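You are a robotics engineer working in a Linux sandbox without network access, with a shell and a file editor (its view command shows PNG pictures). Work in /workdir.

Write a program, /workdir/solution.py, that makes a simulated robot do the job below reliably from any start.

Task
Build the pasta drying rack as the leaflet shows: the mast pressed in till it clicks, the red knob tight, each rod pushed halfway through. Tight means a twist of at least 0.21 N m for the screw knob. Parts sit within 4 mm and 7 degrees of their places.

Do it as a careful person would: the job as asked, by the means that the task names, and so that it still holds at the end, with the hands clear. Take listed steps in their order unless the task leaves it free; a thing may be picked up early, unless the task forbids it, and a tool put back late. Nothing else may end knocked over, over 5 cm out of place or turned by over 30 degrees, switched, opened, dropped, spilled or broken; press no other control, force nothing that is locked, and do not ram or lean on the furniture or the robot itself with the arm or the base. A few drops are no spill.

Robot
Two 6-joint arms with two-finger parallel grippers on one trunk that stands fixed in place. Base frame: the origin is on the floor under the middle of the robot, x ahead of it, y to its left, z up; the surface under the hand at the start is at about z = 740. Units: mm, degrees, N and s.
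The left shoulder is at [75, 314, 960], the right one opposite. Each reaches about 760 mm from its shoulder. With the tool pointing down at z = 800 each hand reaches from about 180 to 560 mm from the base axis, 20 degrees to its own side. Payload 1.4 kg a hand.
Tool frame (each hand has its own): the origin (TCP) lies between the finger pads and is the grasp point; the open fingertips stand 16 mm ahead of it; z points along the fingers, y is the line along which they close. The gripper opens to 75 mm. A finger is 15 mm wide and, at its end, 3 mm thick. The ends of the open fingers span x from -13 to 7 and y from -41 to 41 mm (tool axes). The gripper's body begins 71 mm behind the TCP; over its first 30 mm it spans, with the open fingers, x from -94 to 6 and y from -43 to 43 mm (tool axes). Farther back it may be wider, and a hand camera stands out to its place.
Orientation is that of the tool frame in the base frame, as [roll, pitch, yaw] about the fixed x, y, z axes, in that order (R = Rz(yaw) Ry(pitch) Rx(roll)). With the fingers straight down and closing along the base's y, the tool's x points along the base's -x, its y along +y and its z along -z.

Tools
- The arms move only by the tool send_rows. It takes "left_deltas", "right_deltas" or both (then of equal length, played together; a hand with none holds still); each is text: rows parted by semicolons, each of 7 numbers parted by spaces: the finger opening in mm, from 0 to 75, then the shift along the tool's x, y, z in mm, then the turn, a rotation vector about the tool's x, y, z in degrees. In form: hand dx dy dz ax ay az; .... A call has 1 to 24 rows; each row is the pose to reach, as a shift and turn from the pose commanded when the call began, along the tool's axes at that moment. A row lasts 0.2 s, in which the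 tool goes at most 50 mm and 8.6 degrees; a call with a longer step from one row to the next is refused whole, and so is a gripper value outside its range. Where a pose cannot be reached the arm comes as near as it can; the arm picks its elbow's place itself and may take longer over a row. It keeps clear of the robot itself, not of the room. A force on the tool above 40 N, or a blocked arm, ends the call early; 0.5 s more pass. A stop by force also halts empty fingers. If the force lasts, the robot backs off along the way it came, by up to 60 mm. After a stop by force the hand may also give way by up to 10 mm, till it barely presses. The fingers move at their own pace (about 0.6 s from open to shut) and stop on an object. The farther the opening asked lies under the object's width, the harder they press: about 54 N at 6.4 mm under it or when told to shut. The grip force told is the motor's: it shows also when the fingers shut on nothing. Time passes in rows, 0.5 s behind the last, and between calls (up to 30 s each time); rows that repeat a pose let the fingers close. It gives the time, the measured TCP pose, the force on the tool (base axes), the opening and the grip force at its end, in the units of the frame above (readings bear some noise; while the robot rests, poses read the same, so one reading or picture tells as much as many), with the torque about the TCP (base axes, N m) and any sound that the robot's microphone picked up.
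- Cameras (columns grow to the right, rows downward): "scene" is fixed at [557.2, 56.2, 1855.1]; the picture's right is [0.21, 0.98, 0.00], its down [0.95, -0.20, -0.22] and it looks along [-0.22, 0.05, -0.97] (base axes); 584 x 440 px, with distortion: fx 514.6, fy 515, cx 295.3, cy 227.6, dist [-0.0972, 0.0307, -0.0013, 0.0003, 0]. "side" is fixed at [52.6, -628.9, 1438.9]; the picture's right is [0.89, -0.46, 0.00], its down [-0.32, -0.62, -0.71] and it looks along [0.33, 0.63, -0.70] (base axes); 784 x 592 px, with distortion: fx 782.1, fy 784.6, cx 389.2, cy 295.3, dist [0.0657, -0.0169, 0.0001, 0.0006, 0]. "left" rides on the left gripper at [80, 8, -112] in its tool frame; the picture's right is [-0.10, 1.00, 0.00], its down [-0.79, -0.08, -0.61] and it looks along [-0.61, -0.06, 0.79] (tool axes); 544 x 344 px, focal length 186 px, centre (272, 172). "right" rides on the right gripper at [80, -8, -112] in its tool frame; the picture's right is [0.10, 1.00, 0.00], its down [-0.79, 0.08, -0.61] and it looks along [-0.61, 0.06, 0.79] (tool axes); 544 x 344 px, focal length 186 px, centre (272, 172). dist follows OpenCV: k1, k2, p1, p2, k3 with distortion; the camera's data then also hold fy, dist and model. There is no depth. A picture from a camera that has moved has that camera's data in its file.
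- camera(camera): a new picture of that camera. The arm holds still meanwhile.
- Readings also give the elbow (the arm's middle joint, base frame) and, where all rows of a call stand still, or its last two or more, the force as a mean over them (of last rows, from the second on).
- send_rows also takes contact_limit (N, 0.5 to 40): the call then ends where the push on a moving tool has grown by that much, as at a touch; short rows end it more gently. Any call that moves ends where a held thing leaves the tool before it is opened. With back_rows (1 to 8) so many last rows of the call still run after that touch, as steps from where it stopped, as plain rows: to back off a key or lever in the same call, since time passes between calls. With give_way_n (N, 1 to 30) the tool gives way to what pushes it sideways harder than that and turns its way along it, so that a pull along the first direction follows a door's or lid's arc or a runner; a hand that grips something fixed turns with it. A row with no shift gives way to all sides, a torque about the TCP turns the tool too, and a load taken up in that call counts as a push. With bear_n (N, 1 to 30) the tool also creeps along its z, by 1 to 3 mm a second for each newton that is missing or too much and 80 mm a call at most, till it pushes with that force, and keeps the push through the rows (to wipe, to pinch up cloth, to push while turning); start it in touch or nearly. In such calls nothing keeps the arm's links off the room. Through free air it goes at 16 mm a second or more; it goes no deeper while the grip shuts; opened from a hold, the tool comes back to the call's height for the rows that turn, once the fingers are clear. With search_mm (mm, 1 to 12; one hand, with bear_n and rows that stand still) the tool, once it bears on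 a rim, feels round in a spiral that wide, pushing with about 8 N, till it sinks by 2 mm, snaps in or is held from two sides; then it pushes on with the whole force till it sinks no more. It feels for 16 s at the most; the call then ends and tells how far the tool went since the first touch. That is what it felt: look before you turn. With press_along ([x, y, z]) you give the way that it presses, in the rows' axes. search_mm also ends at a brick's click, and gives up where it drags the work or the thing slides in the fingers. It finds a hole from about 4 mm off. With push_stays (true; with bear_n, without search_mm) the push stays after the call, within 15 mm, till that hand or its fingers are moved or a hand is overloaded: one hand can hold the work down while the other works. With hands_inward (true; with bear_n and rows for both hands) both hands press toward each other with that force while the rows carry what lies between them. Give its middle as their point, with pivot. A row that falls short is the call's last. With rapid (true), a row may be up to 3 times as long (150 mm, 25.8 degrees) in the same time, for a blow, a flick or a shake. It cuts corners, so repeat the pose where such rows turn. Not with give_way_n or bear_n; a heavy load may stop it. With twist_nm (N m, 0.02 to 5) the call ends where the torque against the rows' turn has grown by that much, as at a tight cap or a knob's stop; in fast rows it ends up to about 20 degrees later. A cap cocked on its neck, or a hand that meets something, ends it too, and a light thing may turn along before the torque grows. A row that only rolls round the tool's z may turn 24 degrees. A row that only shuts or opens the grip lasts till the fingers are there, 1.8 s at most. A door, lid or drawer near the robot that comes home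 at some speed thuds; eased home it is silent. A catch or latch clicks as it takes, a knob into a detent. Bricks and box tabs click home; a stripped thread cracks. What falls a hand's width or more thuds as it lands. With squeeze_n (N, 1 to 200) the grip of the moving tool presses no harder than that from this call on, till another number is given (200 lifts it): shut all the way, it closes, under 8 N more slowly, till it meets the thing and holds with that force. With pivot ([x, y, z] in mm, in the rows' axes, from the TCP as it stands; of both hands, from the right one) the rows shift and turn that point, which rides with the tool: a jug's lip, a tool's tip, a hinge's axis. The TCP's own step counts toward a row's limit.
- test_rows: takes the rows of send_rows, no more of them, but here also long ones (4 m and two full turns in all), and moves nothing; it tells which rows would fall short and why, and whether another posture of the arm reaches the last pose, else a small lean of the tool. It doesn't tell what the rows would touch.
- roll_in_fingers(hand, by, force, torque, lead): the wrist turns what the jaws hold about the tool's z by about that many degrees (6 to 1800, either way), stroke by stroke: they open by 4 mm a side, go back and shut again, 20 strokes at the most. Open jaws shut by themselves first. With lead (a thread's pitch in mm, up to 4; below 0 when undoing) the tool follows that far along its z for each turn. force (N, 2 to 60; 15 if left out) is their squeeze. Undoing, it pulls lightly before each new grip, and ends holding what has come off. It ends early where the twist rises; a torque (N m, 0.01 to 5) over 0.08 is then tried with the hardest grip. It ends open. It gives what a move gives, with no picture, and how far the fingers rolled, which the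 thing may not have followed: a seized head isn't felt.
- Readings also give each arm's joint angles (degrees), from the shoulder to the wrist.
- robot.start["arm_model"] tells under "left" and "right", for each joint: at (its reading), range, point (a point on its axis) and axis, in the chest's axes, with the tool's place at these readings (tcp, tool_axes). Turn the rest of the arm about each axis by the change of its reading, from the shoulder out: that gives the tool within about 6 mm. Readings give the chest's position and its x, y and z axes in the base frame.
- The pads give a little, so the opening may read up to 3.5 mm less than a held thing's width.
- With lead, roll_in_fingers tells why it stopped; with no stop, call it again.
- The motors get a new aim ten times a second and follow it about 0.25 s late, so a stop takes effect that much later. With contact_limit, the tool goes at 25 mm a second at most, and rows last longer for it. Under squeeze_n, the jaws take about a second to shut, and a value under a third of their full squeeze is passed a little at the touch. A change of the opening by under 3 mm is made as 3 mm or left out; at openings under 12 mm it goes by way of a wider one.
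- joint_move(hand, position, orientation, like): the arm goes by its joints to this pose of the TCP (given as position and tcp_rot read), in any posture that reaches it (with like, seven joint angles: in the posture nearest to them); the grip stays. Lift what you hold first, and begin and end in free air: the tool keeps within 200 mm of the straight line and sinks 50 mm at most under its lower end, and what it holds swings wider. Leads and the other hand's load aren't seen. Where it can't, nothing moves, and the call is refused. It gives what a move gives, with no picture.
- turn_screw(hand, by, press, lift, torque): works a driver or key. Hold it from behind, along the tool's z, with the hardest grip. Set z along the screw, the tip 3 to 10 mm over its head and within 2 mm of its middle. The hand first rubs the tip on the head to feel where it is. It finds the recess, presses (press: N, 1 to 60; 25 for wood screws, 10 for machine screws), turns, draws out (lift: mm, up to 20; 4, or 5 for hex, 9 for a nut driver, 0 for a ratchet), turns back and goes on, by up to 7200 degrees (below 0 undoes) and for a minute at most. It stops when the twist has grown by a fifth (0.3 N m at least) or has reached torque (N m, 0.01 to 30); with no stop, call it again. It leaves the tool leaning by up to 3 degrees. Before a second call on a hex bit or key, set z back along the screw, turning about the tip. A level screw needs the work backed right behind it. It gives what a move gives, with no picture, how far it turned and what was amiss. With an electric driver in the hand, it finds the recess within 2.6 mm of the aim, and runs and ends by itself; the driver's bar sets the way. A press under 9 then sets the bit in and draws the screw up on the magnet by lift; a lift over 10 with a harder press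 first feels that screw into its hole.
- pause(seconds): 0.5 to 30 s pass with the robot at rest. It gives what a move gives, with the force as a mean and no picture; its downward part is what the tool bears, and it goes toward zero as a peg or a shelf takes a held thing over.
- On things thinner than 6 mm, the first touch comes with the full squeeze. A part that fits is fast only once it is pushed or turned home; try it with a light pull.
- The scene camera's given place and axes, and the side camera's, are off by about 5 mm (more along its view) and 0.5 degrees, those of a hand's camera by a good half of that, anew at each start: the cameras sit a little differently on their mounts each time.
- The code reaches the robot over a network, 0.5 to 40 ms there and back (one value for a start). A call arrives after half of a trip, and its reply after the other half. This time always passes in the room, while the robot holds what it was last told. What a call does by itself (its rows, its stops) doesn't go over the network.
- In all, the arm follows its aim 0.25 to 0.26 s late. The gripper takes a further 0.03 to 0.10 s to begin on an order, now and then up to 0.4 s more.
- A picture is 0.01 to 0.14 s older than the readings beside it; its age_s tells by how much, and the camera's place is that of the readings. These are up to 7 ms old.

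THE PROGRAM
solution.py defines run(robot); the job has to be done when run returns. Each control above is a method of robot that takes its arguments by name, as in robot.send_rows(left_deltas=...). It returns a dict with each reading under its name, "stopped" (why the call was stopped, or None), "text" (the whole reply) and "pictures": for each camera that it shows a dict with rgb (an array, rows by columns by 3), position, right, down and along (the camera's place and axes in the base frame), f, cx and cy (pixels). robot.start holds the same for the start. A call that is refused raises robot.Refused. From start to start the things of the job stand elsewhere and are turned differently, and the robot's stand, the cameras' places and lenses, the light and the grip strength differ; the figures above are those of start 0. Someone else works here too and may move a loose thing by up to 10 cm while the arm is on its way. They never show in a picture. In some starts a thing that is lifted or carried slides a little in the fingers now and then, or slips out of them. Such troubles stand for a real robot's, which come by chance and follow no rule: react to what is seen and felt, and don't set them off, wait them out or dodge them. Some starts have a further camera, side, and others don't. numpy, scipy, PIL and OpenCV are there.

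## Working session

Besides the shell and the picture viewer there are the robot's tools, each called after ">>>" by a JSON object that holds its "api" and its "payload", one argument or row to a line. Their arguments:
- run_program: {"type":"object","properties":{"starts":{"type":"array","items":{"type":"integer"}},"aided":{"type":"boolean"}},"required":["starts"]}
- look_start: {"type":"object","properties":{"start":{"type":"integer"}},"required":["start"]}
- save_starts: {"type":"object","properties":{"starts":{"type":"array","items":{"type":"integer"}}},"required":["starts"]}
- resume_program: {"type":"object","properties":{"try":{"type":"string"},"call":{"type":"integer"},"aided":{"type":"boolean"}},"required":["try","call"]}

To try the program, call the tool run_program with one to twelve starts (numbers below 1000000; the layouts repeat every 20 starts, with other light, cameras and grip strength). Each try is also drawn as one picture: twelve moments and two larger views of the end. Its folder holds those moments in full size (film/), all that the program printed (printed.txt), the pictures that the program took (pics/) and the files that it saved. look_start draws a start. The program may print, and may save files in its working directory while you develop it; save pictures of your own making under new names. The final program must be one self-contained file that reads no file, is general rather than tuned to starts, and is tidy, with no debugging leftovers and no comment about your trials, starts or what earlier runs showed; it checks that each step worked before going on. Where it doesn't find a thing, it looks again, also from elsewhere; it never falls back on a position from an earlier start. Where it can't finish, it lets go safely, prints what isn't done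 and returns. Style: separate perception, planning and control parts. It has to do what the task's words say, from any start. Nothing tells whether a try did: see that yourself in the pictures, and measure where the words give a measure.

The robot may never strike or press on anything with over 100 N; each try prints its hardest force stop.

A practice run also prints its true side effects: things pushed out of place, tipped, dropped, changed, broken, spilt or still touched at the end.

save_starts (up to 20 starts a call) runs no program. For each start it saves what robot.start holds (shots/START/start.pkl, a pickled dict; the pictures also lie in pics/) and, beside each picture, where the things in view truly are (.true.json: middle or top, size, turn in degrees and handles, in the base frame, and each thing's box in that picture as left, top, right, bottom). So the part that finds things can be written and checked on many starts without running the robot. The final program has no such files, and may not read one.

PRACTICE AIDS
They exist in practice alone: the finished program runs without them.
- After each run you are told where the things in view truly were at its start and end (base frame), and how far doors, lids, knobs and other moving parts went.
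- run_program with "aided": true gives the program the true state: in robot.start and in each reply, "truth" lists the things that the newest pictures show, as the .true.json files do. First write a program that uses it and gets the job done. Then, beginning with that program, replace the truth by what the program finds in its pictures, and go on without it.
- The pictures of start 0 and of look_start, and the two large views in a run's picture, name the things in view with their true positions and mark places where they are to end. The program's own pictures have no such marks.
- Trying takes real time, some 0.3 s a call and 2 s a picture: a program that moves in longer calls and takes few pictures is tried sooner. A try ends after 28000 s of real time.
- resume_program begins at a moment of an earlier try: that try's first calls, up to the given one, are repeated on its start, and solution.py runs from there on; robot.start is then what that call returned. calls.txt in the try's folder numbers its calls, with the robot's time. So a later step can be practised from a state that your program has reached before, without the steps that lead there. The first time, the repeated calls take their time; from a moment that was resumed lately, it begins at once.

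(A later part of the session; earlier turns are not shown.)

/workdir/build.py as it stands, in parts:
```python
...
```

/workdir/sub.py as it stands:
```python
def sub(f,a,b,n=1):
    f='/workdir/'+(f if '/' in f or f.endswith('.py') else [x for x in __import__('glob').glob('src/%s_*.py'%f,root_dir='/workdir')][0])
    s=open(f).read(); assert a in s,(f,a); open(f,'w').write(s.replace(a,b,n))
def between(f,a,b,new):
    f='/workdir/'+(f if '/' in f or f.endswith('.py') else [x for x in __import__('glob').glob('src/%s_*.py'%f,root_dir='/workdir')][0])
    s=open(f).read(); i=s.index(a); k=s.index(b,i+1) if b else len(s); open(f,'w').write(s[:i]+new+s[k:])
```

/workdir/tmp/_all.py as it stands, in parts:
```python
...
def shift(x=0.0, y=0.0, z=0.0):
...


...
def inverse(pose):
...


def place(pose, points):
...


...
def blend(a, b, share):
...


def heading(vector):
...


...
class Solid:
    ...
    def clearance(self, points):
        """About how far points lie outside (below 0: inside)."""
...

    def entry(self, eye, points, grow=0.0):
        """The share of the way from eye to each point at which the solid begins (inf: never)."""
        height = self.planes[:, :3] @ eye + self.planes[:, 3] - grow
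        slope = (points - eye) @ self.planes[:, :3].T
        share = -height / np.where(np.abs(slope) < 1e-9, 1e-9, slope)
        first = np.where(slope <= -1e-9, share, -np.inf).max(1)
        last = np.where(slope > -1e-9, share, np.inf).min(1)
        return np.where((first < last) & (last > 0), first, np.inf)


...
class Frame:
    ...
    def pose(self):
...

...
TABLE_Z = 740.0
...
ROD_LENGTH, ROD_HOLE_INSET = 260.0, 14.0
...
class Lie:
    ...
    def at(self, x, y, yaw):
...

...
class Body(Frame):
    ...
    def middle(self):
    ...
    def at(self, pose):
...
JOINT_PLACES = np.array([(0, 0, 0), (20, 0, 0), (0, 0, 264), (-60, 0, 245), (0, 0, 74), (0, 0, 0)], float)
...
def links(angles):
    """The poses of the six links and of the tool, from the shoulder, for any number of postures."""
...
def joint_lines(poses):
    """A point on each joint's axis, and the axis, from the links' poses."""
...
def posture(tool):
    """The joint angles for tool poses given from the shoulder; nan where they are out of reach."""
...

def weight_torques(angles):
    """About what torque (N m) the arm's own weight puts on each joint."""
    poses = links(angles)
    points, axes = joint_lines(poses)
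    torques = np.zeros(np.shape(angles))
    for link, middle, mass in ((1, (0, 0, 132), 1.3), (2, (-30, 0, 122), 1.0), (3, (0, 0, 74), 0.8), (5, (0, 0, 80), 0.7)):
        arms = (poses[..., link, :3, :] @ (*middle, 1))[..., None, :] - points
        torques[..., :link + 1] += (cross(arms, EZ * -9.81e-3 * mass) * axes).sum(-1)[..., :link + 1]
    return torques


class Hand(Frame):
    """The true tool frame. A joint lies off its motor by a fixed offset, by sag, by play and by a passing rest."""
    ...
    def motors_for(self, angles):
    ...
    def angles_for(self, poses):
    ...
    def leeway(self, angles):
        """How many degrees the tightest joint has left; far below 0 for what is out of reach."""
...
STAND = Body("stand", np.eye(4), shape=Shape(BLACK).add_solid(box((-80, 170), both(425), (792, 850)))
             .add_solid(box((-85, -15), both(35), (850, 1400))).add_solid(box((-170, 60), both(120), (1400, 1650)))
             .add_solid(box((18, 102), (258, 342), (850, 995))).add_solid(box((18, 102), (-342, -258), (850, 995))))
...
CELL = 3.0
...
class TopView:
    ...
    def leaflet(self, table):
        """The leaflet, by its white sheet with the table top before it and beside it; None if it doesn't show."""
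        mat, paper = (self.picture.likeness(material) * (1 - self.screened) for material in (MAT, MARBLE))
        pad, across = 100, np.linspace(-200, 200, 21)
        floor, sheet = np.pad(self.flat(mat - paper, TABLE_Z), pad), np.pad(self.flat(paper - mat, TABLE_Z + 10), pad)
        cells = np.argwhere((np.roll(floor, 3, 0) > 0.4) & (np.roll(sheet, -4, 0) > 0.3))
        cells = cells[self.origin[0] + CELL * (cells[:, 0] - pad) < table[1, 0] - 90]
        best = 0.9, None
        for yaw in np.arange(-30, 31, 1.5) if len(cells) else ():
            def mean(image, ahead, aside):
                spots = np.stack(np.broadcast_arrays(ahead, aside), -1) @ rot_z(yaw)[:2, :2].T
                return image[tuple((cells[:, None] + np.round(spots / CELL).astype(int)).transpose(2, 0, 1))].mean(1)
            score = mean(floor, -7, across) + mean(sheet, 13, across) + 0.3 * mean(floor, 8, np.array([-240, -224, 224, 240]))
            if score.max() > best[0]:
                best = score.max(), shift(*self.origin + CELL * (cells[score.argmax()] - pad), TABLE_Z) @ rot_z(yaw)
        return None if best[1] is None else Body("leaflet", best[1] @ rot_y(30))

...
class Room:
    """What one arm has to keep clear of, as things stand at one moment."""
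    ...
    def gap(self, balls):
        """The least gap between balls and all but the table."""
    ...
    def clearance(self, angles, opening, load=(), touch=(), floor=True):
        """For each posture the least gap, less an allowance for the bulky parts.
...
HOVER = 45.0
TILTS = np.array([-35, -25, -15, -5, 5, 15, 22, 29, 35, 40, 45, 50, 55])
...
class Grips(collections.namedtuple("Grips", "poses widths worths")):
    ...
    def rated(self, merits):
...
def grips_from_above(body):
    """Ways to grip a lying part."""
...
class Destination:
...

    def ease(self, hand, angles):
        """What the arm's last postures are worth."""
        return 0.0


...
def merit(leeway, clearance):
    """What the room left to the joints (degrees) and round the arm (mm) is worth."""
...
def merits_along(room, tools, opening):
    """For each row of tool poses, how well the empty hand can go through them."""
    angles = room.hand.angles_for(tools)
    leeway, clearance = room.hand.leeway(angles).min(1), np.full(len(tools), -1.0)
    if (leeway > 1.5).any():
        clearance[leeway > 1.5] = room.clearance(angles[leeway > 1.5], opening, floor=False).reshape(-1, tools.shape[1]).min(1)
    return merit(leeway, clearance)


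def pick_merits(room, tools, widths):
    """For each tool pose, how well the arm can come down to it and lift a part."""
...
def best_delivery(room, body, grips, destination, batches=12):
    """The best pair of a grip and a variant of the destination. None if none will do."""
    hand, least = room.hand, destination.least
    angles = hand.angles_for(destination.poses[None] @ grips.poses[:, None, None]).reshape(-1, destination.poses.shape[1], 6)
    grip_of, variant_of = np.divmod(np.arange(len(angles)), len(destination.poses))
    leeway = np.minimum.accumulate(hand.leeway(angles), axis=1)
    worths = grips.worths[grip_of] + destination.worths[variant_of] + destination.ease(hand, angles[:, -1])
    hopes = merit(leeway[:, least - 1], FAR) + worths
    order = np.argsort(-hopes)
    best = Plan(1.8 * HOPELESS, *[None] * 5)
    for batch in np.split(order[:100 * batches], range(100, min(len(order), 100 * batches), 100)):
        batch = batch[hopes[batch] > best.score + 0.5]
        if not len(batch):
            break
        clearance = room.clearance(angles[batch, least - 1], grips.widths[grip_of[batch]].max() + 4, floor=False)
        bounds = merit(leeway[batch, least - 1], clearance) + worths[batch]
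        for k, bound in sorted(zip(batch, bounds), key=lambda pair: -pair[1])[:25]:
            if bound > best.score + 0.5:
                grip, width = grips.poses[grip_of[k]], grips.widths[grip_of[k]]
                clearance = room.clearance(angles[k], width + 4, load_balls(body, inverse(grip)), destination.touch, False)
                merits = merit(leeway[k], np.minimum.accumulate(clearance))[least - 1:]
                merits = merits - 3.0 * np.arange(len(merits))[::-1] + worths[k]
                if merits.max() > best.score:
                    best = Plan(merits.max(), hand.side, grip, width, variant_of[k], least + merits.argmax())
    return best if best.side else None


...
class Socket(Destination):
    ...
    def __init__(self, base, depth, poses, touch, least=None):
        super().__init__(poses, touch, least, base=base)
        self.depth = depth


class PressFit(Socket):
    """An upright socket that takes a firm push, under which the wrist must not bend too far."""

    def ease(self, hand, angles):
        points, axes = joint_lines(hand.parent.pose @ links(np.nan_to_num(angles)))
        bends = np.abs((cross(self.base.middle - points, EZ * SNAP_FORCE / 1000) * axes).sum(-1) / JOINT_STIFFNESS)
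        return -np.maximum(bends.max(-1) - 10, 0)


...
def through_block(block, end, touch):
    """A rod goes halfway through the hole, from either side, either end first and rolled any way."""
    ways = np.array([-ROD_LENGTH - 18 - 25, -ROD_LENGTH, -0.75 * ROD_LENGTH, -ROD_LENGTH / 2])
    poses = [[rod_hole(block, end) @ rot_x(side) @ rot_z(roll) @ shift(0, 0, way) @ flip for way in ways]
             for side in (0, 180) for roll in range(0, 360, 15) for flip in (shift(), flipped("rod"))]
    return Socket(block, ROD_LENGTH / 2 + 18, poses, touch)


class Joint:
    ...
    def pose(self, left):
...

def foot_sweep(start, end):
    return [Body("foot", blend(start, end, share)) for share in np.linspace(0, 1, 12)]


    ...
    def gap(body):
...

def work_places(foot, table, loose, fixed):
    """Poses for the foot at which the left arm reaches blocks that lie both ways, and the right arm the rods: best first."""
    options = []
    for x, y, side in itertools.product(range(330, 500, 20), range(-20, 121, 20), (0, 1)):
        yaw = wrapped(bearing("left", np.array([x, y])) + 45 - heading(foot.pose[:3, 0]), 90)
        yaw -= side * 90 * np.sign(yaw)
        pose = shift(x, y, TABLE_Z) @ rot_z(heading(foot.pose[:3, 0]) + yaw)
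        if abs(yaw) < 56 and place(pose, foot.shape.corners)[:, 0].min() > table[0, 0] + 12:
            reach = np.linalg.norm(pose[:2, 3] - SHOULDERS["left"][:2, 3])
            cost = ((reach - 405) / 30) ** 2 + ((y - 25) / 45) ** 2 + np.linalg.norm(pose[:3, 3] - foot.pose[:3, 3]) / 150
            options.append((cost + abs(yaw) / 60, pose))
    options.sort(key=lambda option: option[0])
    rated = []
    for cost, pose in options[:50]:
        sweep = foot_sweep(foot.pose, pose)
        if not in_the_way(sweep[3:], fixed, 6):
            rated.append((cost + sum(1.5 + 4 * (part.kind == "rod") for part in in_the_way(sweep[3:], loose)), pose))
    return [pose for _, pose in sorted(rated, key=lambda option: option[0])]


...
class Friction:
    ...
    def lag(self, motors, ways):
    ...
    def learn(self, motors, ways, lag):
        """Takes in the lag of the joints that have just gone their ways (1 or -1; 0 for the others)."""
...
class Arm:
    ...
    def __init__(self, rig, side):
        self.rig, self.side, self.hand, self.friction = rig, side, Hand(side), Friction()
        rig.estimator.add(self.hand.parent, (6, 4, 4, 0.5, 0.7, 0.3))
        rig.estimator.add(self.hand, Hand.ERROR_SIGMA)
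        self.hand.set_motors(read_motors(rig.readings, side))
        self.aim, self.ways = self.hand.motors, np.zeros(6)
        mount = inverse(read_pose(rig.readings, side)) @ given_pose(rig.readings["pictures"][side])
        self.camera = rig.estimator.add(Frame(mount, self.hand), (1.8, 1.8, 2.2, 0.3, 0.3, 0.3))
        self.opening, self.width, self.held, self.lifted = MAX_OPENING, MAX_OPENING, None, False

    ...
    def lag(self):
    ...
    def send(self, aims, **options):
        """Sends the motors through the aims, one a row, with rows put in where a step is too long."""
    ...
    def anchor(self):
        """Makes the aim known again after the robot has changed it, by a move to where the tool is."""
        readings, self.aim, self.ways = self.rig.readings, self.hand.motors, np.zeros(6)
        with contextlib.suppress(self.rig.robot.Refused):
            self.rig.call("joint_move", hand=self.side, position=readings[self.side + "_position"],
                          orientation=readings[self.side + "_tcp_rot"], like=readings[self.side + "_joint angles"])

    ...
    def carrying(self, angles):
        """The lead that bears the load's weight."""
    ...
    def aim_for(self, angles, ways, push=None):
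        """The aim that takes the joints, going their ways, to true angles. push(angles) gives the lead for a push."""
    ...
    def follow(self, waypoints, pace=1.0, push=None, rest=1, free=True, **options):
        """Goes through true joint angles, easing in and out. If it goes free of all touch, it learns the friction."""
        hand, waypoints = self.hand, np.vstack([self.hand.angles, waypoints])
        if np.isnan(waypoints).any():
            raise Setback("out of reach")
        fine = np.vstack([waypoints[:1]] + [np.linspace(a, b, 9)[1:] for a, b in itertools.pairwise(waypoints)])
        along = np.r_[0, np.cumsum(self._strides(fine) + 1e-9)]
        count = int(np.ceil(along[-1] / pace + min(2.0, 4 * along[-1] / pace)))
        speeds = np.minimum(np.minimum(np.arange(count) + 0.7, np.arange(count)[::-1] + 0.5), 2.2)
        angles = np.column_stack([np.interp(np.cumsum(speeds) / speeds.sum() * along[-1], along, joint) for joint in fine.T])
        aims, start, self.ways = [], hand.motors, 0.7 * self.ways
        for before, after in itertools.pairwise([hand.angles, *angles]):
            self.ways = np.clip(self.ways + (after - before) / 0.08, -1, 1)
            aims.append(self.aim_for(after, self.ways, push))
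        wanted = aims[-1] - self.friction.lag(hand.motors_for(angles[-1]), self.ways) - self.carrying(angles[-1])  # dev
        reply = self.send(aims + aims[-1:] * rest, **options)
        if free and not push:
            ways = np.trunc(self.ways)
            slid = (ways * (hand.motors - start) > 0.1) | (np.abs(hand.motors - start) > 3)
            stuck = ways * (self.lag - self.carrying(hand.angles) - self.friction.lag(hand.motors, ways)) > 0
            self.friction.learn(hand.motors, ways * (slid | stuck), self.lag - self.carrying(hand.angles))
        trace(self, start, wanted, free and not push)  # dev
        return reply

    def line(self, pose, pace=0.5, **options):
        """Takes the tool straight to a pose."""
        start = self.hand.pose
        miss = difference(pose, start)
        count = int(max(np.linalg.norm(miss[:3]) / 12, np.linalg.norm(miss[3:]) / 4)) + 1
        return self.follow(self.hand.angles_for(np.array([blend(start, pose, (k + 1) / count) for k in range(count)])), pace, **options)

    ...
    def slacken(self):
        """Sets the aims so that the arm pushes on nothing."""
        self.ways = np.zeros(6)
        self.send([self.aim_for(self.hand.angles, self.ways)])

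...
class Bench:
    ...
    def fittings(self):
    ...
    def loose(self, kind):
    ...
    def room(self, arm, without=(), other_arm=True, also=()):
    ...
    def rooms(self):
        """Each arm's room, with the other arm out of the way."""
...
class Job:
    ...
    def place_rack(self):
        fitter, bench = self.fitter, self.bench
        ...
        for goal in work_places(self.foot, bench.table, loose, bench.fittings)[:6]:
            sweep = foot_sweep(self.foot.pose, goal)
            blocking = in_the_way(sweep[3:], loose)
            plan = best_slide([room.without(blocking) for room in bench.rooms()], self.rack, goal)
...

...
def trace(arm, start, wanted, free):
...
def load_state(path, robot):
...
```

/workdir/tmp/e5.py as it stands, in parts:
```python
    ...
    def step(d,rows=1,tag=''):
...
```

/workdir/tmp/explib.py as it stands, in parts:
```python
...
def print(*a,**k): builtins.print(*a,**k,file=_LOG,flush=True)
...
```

```bash
cd /workdir; python3 - <<'EOF'
from sub import *
sub('a','''        return np.where((first < last) & (last > 0), first, np.inf)''','''        return np.where((first < last) & (first > 0), first, np.inf)''')
sub('e','''        cells = cells[self.origin[0] + CELL * (cells[:, 0] - pad) < table[1, 0] - 90]''',
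'''        ahead = self.origin[0] + CELL * (cells[:, 0] - pad)
        cells = cells[(table[0, 0] + 200 < ahead) & (ahead < table[1, 0] - 90)]''')
sub('e','''            def mean(image, ahead, aside):
                spots = np.stack(np.broadcast_arrays(ahead, aside), -1)''','''            def mean(image, forward, aside):
                spots = np.stack(np.broadcast_arrays(forward, aside), -1)''')
# firmness
sub('c','''def weight_torques(angles):''','''def slackness(angles):
    """0 for a firm posture. It grows as the elbow straightens or the wrist folds, where the robot sets its joints less exactly."""
    bend, fold = np.radians(angles[..., 2]) + np.arctan2(*JOINT_PLACES[3, ::2]), np.radians(angles[..., 4])
    return np.clip(0.72 / np.nan_to_num(np.sin(bend) ** 2 * np.abs(np.cos(fold)) + 1e-3, nan=1e-3) - 1, 0, 20)


def weight_torques(angles):''')
sub('g','''    def ease(self, hand, angles):
        """What the arm's last postures are worth."""
        return 0.0''','''    def ease(self, hand, angles):
        """What each row of the arm's postures is worth."""
        return -0.7 * slackness(angles[:, -1])''')
sub('g','destination.ease(hand, angles[:, -1])','destination.ease(hand, angles)')
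sub('g','''        self.depth = depth

''','''        self.depth = depth

    def ease(self, hand, angles):
        return -4 * slackness(angles[:, 1])

''')
sub('g','''        points, axes = joint_lines(hand.parent.pose @ links(np.nan_to_num(angles)))''','''        points, axes = joint_lines(hand.parent.pose @ links(np.nan_to_num(angles[:, -1])))''')
sub('g','''        return -np.maximum(bends.max(-1) - 10, 0)''','''        return super().ease(hand, angles) - np.maximum(bends.max(-1) - 10, 0)''')
sub('g','''    return merit(leeway, clearance)


def pick_merits''','''    return merit(leeway, clearance) - 0.7 * slackness(angles[:, 0])


def pick_merits''')
sub('g','''    ways = np.array([-ROD_LENGTH - 18 - 25, -ROD_LENGTH, -0.75 * ROD_LENGTH, -ROD_LENGTH / 2])''','''    ways = np.array([-ROD_LENGTH - 18 - 25, -ROD_LENGTH - 10, -0.75 * ROD_LENGTH, -ROD_LENGTH / 2])''')
# ways local
sub('h','''        self.aim, self.ways = self.hand.motors, np.zeros(6)
        mount''','''        self.aim = self.hand.motors
        mount''')
sub('h','''        readings, self.aim, self.ways = self.rig.readings, self.hand.motors, np.zeros(6)''','''        readings, self.aim = self.rig.readings, self.hand.motors''')
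between('h','''        aims, start, self.ways = [], hand.motors''','''    def line(self''','''        aims, start, ways = [], hand.motors, np.zeros(6)
        for before, after in itertools.pairwise([hand.angles, *angles]):
            ways = np.clip(ways + (after - before) / 0.08, -1, 1)
            aims.append(self.aim_for(after, ways, push))
        self.ways = ways  # dev
        wanted = aims[-1] - self.friction.lag(hand.motors_for(angles[-1]), ways) - self.carrying(angles[-1])  # dev
        reply = self.send(aims + aims[-1:] * rest, **options)
        if free and not push and slackness(hand.angles) < 1.5:
            ways = np.trunc(ways)
            slid = (ways * (hand.motors - start) > 0.1) | (np.abs(hand.motors - start) > 3)
            stuck = ways * (self.lag - self.carrying(hand.angles) - self.friction.lag(hand.motors, ways)) > 0
            self.friction.learn(hand.motors, ways * (slid | stuck), self.lag - self.carrying(hand.angles))
        trace(self, start, wanted, free and not push)  # dev
        return reply

''')
sub('h','''        self.ways = np.zeros(6)
        self.send([self.aim_for(self.hand.angles, self.ways)])''','''        self.send([self.aim_for(self.hand.angles, np.zeros(6))])''')
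EOF
grep -n "def between" -A12 sub.py; sed -n '/def follow/,/def line/p' src/h_*.py | tail -22
cat > tmp/q4.py <<'EOF'
from dev import *
Hand.barred=[]
j=load_state('runs/014_start8/state_mast.pkl',None); b=j.bench
print(j.foot.middle,heading(j.foot.pose[:3,0]),b.table.ravel(),[(f.kind,f.pose[:3,3],heading(f.pose[:3,0])) for f in b.fittings])
for p in b.lies: print(p.kind,p.middle)
print(len(work_places(j.foot,b.table,[],[])),len(work_places(j.foot,b.table,[],b.fittings[:1])),len(work_places(j.foot,b.table,[],b.fittings[1:])))
EOF
./py tmp/q4.py
```

```text
4:def between(f,a,b,new):
5-    f='/workdir/'+(f if '/' in f or f.endswith('.py') else [x for x in __import__('glob').glob('src/%s_*.py'%f,root_dir='/workdir')][0])
6-    s=open(f).read(); i=s.index(a); k=s.index(b,i+1) if b else len(s); open(f,'w').write(s[:i]+new+s[k:])
            raise Setback("out of reach")
        fine = np.vstack([waypoints[:1]] + [np.linspace(a, b, 9)[1:] for a, b in itertools.pairwise(waypoints)])
        along = np.r_[0, np.cumsum(self._strides(fine) + 1e-9)]
        count = int(np.ceil(along[-1] / pace + min(2.0, 4 * along[-1] / pace)))
        speeds = np.minimum(np.minimum(np.arange(count) + 0.7, np.arange(count)[::-1] + 0.5), 2.2)
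        angles = np.column_stack([np.interp(np.cumsum(speeds) / speeds.sum() * along[-1], along, joint) for joint in fine.T])
        aims, start, ways = [], hand.motors, np.zeros(6)
        for before, after in itertools.pairwise([hand.angles, *angles]):
            ways = np.clip(ways + (after - before) / 0.08, -1, 1)
            aims.append(self.aim_for(after, ways, push))
        self.ways = ways  # dev
        wanted = aims[-1] - self.friction.lag(hand.motors_for(angles[-1]), ways) - self.carrying(angles[-1])  # dev
        reply = self.send(aims + aims[-1:] * rest, **options)
        if free and not push and slackness(hand.angles) < 1.5:
            ways = np.trunc(ways)
            slid = (ways * (hand.motors - start) > 0.1) | (np.abs(hand.motors - start) > 3)
            stuck = ways * (self.lag - self.carrying(hand.angles) - self.friction.lag(hand.motors, ways)) > 0
            self.friction.learn(hand.motors, ways * (slid | stuck), self.lag - self.carrying(hand.angles))
        trace(self, start, wanted, free and not push)  # dev
        return reply

    def line(self, pose, pace=0.5, **options):
[437.93 29.48 755.58] 16.42287064715115 [136.75 -586.00 831.00 623.00] [('leaflet', array([570.00, -139.00, 740.00]), np.float64(5.999999999999792)), ('rod rest', array([373.60, -187.95, 740.00]), np.float64(100.77119613093438))]
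foot [437.93 29.48 755.58]
spacer [613.30 204.82 752.75]
short block [531.35 389.92 752.02]
medium block [409.68 321.79 752.08]
collar [337.48 456.72 744.29]
spacer [187.29 323.42 753.01]
long block [261.50 295.87 752.04]
rod [396.70 -284.74 756.99]
knob [269.09 -13.31 752.88]
rod [363.60 -107.20 757.05]
rod [370.08 -142.65 757.02]
rod [389.94 -249.19 756.95]
rod [376.57 -178.11 757.01]
rod [383.37 -213.54 756.80]
50 0 40
```

```bash
cd /workdir; python3 - <<'EOF'
from sub import *
between('g','def foot_sweep','def work_places','''def swept(body, end):
    """The body at places all along its way to the end."""
    return [body.at(blend(body.pose, end, share)) for share in np.linspace(0, 1, 12)]


def in_the_way(sweep, bodies, margin=14.0):
    """Those of the bodies that the sweep of a lying part comes nearer to than the margin and than it was at first."""
    corners = place(sweep[0].pose, sweep[0].shape.corners)[:, :2]
    rim = corners[ConvexHull(corners).vertices]
    rim = np.vstack([np.linspace(a, b, int(np.linalg.norm(b - a) / 12) + 2) for a, b in zip(rim, np.roll(rim, 1, 0))])
    rim = place(inverse(sweep[0].pose), [(*spot, TABLE_Z + height) for spot in rim for height in (4, 16)])
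    points = np.array([place(step.pose, rim) for step in sweep])
    gaps = [np.min([solid.clearance(place(inverse(body.pose), points)).min(1) for solid in body.shape.solids], 0) for body in bodies]
    return [body for body, gap in zip(bodies, gaps) if gap.min() < min(margin, gap[0] - 1.5)]


''')
sub('g','''        sweep = foot_sweep(foot.pose, pose)
        if not in_the_way(sweep[3:], fixed, 6):
            rated.append((cost + sum(1.5 + 4 * (part.kind == "rod") for part in in_the_way(sweep[3:], loose)), pose))''',
'''        sweep = swept(foot, pose)
        if not in_the_way(sweep, fixed, 8):
            rated.append((cost + sum(1.5 + 4 * (part.kind == "rod") for part in in_the_way(sweep, loose)), pose))''')
sub('l','''            sweep = foot_sweep(self.foot.pose, goal)
            blocking = in_the_way(sweep[3:], loose)''','''            sweep = swept(self.foot, goal)
            blocking = in_the_way(sweep, loose)''')
EOF
cat > tmp/q4.py <<'EOF'
from dev import *
import time
Hand.barred=[]
j=load_state('runs/014_start8/state_mast.pkl',None); b=j.bench
t=time.time(); g=work_places(j.foot,b.table,[p for p in b.lies if p is not j.foot],b.fittings); print(len(g),[(x[:2,3],round(heading(x[:3,0]))) for x in g[:3]],time.time()-t)
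sp=[p for p in b.loose('spacer') if p.middle[0]<300][0]; gr=grips_from_above(sp); room=b.rooms()[0]; h=room.hand
T=sp.pose@gr.poses; A=h.angles_for(T); A2=h.angles_for(shift(0,0,HOVER)@T)
print(heading(sp.pose[:3,0]))
for k in range(len(T)):
    if h.leeway(A[k])>-8:
        c=[Room(h,bs).clearance(np.array([A[k],A2[k]]),50,floor=False) for bs in ([],[STAND],[x for x in room.bodies if x is not STAND])]
        print('az %4.0f tilt %3.0f'%(heading(-T[k][:3,0]),TILTS[k%13] if 0 else np.degrees(np.arcsin(-T[k][2,0]))),A[k].round(),h.leeway(A[k]).round(),h.leeway(A2[k]).round(),'self/stand/rest',*[x.round() for x in c])
EOF
./py tmp/q4.py
```

```text
36 [(array([370.00, 40.00]), 5), (array([390.00, 40.00]), 7), (array([370.00, 20.00]), 3)] 0.4396176338195801
-22.74761143116463
az  -23 tilt -35 [-5.00 42.00 126.00 47.00 -10.00 15.00] 39.0 31.0 self/stand/rest [30.00 30.00] [3.00 -12.00] [-9.00 24.00]
az  -23 tilt -25 [-3.00 32.00 135.00 37.00 -8.00 18.00] 41.0 38.0 self/stand/rest [30.00 30.00] [-2.00 -12.00] [1.00 24.00]
az  -23 tilt -15 [-1.00 23.00 144.00 28.00 -5.00 21.00] 32.0 34.0 self/stand/rest [30.00 30.00] [-7.00 -11.00] [9.00 23.00]
az  -23 tilt  -5 [2.00 14.00 152.00 19.00 -2.00 25.00] 23.0 27.0 self/stand/rest [30.00 30.00] [-16.00 -14.00] [9.00 23.00]
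az  -23 tilt   5 [6.00 6.00 160.00 11.00 2.00 29.00] 15.0 19.0 self/stand/rest [30.00 30.00] [-28.00 -20.00] [9.00 23.00]
az  -23 tilt  15 [12.00 -3.00 168.00 3.00 8.00 34.00] 7.0 13.0 self/stand/rest [30.00 30.00] [-40.00 -25.00] [9.00 23.00]
az  -23 tilt  22 [17.00 -7.00 173.00 -2.00 14.00 38.00] 2.0 8.0 self/stand/rest [30.00 30.00] [-45.00 -26.00] [10.00 23.00]
az  -23 tilt  29 [24.00 -10.00 178.00 -7.00 21.00 43.00] -2.0 5.0 self/stand/rest [30.00 30.00] [-53.00 -28.00] [10.00 23.00]
az  -23 tilt  35 [32.00 -11.00 181.00 -11.00 28.00 50.00] -5.0 2.0 self/stand/rest [30.00 30.00] [-58.00 -31.00] [10.00 24.00]
az  -23 tilt  40 [40.00 -8.00 183.00 -15.00 35.00 57.00] -7.0 -0.0 self/stand/rest [30.00 30.00] [-66.00 -36.00] [9.00 24.00]
az  -23 tilt  50 [59.00 7.00 183.00 -19.00 49.00 77.00] -7.0 -2.0 self/stand/rest [30.00 30.00] [-50.00 -50.00] [9.00 24.00]
az  -23 tilt  50 [59.00 -6.00 182.00 -5.00 49.00 77.00] -6.0 0.0 self/stand/rest [30.00 30.00] [-52.00 -50.00] [10.00 30.00]
az  -23 tilt  55 [68.00 16.00 180.00 -15.00 54.00 91.00] -5.0 -1.0 self/stand/rest [30.00 30.00] [-50.00 -43.00] [9.00 24.00]
az  -23 tilt  55 [68.00 5.00 180.00 -3.00 54.00 91.00] -4.0 1.0 self/stand/rest [30.00 30.00] [-50.00 -48.00] [10.00 30.00]
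az   67 tilt -35 [38.00 39.00 132.00 41.00 16.00 -25.00] 44.0 35.0 self/stand/rest [30.00 30.00] [-30.00 -26.00] [-2.00 24.00]
az   67 tilt -25 [35.00 30.00 140.00 32.00 13.00 -30.00] 35.0 36.0 self/stand/rest [30.00 30.00] [-35.00 -26.00] [4.00 24.00]
az   67 tilt -15 [31.00 21.00 148.00 24.00 8.00 -35.00] 28.0 30.0 self/stand/rest [30.00 30.00] [-40.00 -27.00] [9.00 23.00]
az   67 tilt  -5 [26.00 12.00 155.00 17.00 3.00 -41.00] 20.0 24.0 self/stand/rest [30.00 30.00] [-42.00 -29.00] [9.00 23.00]
az   67 tilt   5 [19.00 5.00 161.00 11.00 -4.00 -48.00] 14.0 18.0 self/stand/rest [30.00 30.00] [-44.00 -31.00] [9.00 23.00]
az   67 tilt  15 [10.00 -2.00 167.00 7.00 -12.00 -56.00] 9.0 14.0 self/stand/rest [30.00 30.00] [-44.00 -33.00] [9.00 23.00]
az   67 tilt  22 [3.00 -4.00 169.00 6.00 -20.00 -63.00] 6.0 12.0 self/stand/rest [30.00 30.00] [-45.00 -34.00] [10.00 23.00]
az   67 tilt  29 [-6.00 -4.00 171.00 4.00 -27.00 -71.00] 4.0 10.0 self/stand/rest [30.00 30.00] [-53.00 -36.00] [10.00 23.00]
az   67 tilt  35 [-15.00 -1.00 172.00 5.00 -34.00 -80.00] 4.0 9.0 self/stand/rest [30.00 30.00] [-53.00 -37.00] [10.00 24.00]
az   67 tilt  40 [-22.00 3.00 171.00 6.00 -40.00 -89.00] 5.0 9.0 self/stand/rest [30.00 30.00] [-50.00 -38.00] [9.00 24.00]
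az   67 tilt  45 [-29.00 8.00 169.00 9.00 -44.00 -98.00] 6.0 10.0 self/stand/rest [30.00 30.00] [-53.00 -49.00] [9.00 24.00]
az   67 tilt  50 [-35.00 15.00 167.00 13.00 -48.00 -109.00] 9.0 9.0 self/stand/rest [30.00 30.00] [-50.00 -50.00] [9.00 24.00]
az   67 tilt  50 [-35.00 9.00 166.00 19.00 -48.00 -109.00] 9.0 9.0 self/stand/rest [30.00 30.00] [-52.00 -50.00] [10.00 30.00]
az   67 tilt  55 [-41.00 23.00 163.00 19.00 -50.00 -120.00] -2.0 -2.0 self/stand/rest [30.00 30.00] [-50.00 -43.00] [-3.00 24.00]
az   67 tilt  55 [-41.00 17.00 163.00 24.00 -50.00 -120.00] -2.0 -1.0 self/stand/rest [30.00 30.00] [-50.00 -48.00] [9.00 30.00]
az  157 tilt -35 [77.00 30.00 178.00 -20.00 34.00 -78.00] -2.0 -1.0 self/stand/rest [30.00 30.00] [-67.00 -50.00] [9.00 24.00]
az  157 tilt -25 [60.00 12.00 181.00 -16.00 24.00 -97.00] -6.0 -1.0 self/stand/rest [30.00 30.00] [-56.00 -45.00] [9.00 24.00]
az  157 tilt -15 [44.00 -2.00 180.00 -3.00 13.00 -114.00] -4.0 2.0 self/stand/rest [30.00 30.00] [-52.00 -40.00] [9.00 23.00]
az -113 tilt -35 [-47.00 28.00 164.00 4.00 -31.00 62.00] 11.0 12.0 self/stand/rest [30.00 30.00] [-63.00 -50.00] [9.00 24.00]
az -113 tilt -25 [-36.00 16.00 169.00 2.00 -24.00 75.00] 7.0 9.0 self/stand/rest [30.00 30.00] [-56.00 -45.00] [9.00 24.00]
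az -113 tilt -15 [-25.00 6.00 171.00 5.00 -15.00 88.00] 5.0 9.0 self/stand/rest [30.00 30.00] [-51.00 -40.00] [9.00 23.00]
az -113 tilt  -5 [-11.00 -0.00 170.00 10.00 -5.00 101.00] 6.0 10.0 self/stand/rest [30.00 30.00] [-48.00 -35.00] [9.00 23.00]
az -113 tilt   5 [1.00 -0.00 167.00 17.00 5.00 114.00] 4.0 4.0 self/stand/rest [30.00 30.00] [-50.00 -34.00] [9.00 23.00]
az -113 tilt  15 [12.00 4.00 161.00 25.00 12.00 126.00] -8.0 -8.0 self/stand/rest [30.00 30.00] [-48.00 -32.00] [9.00 23.00]
```

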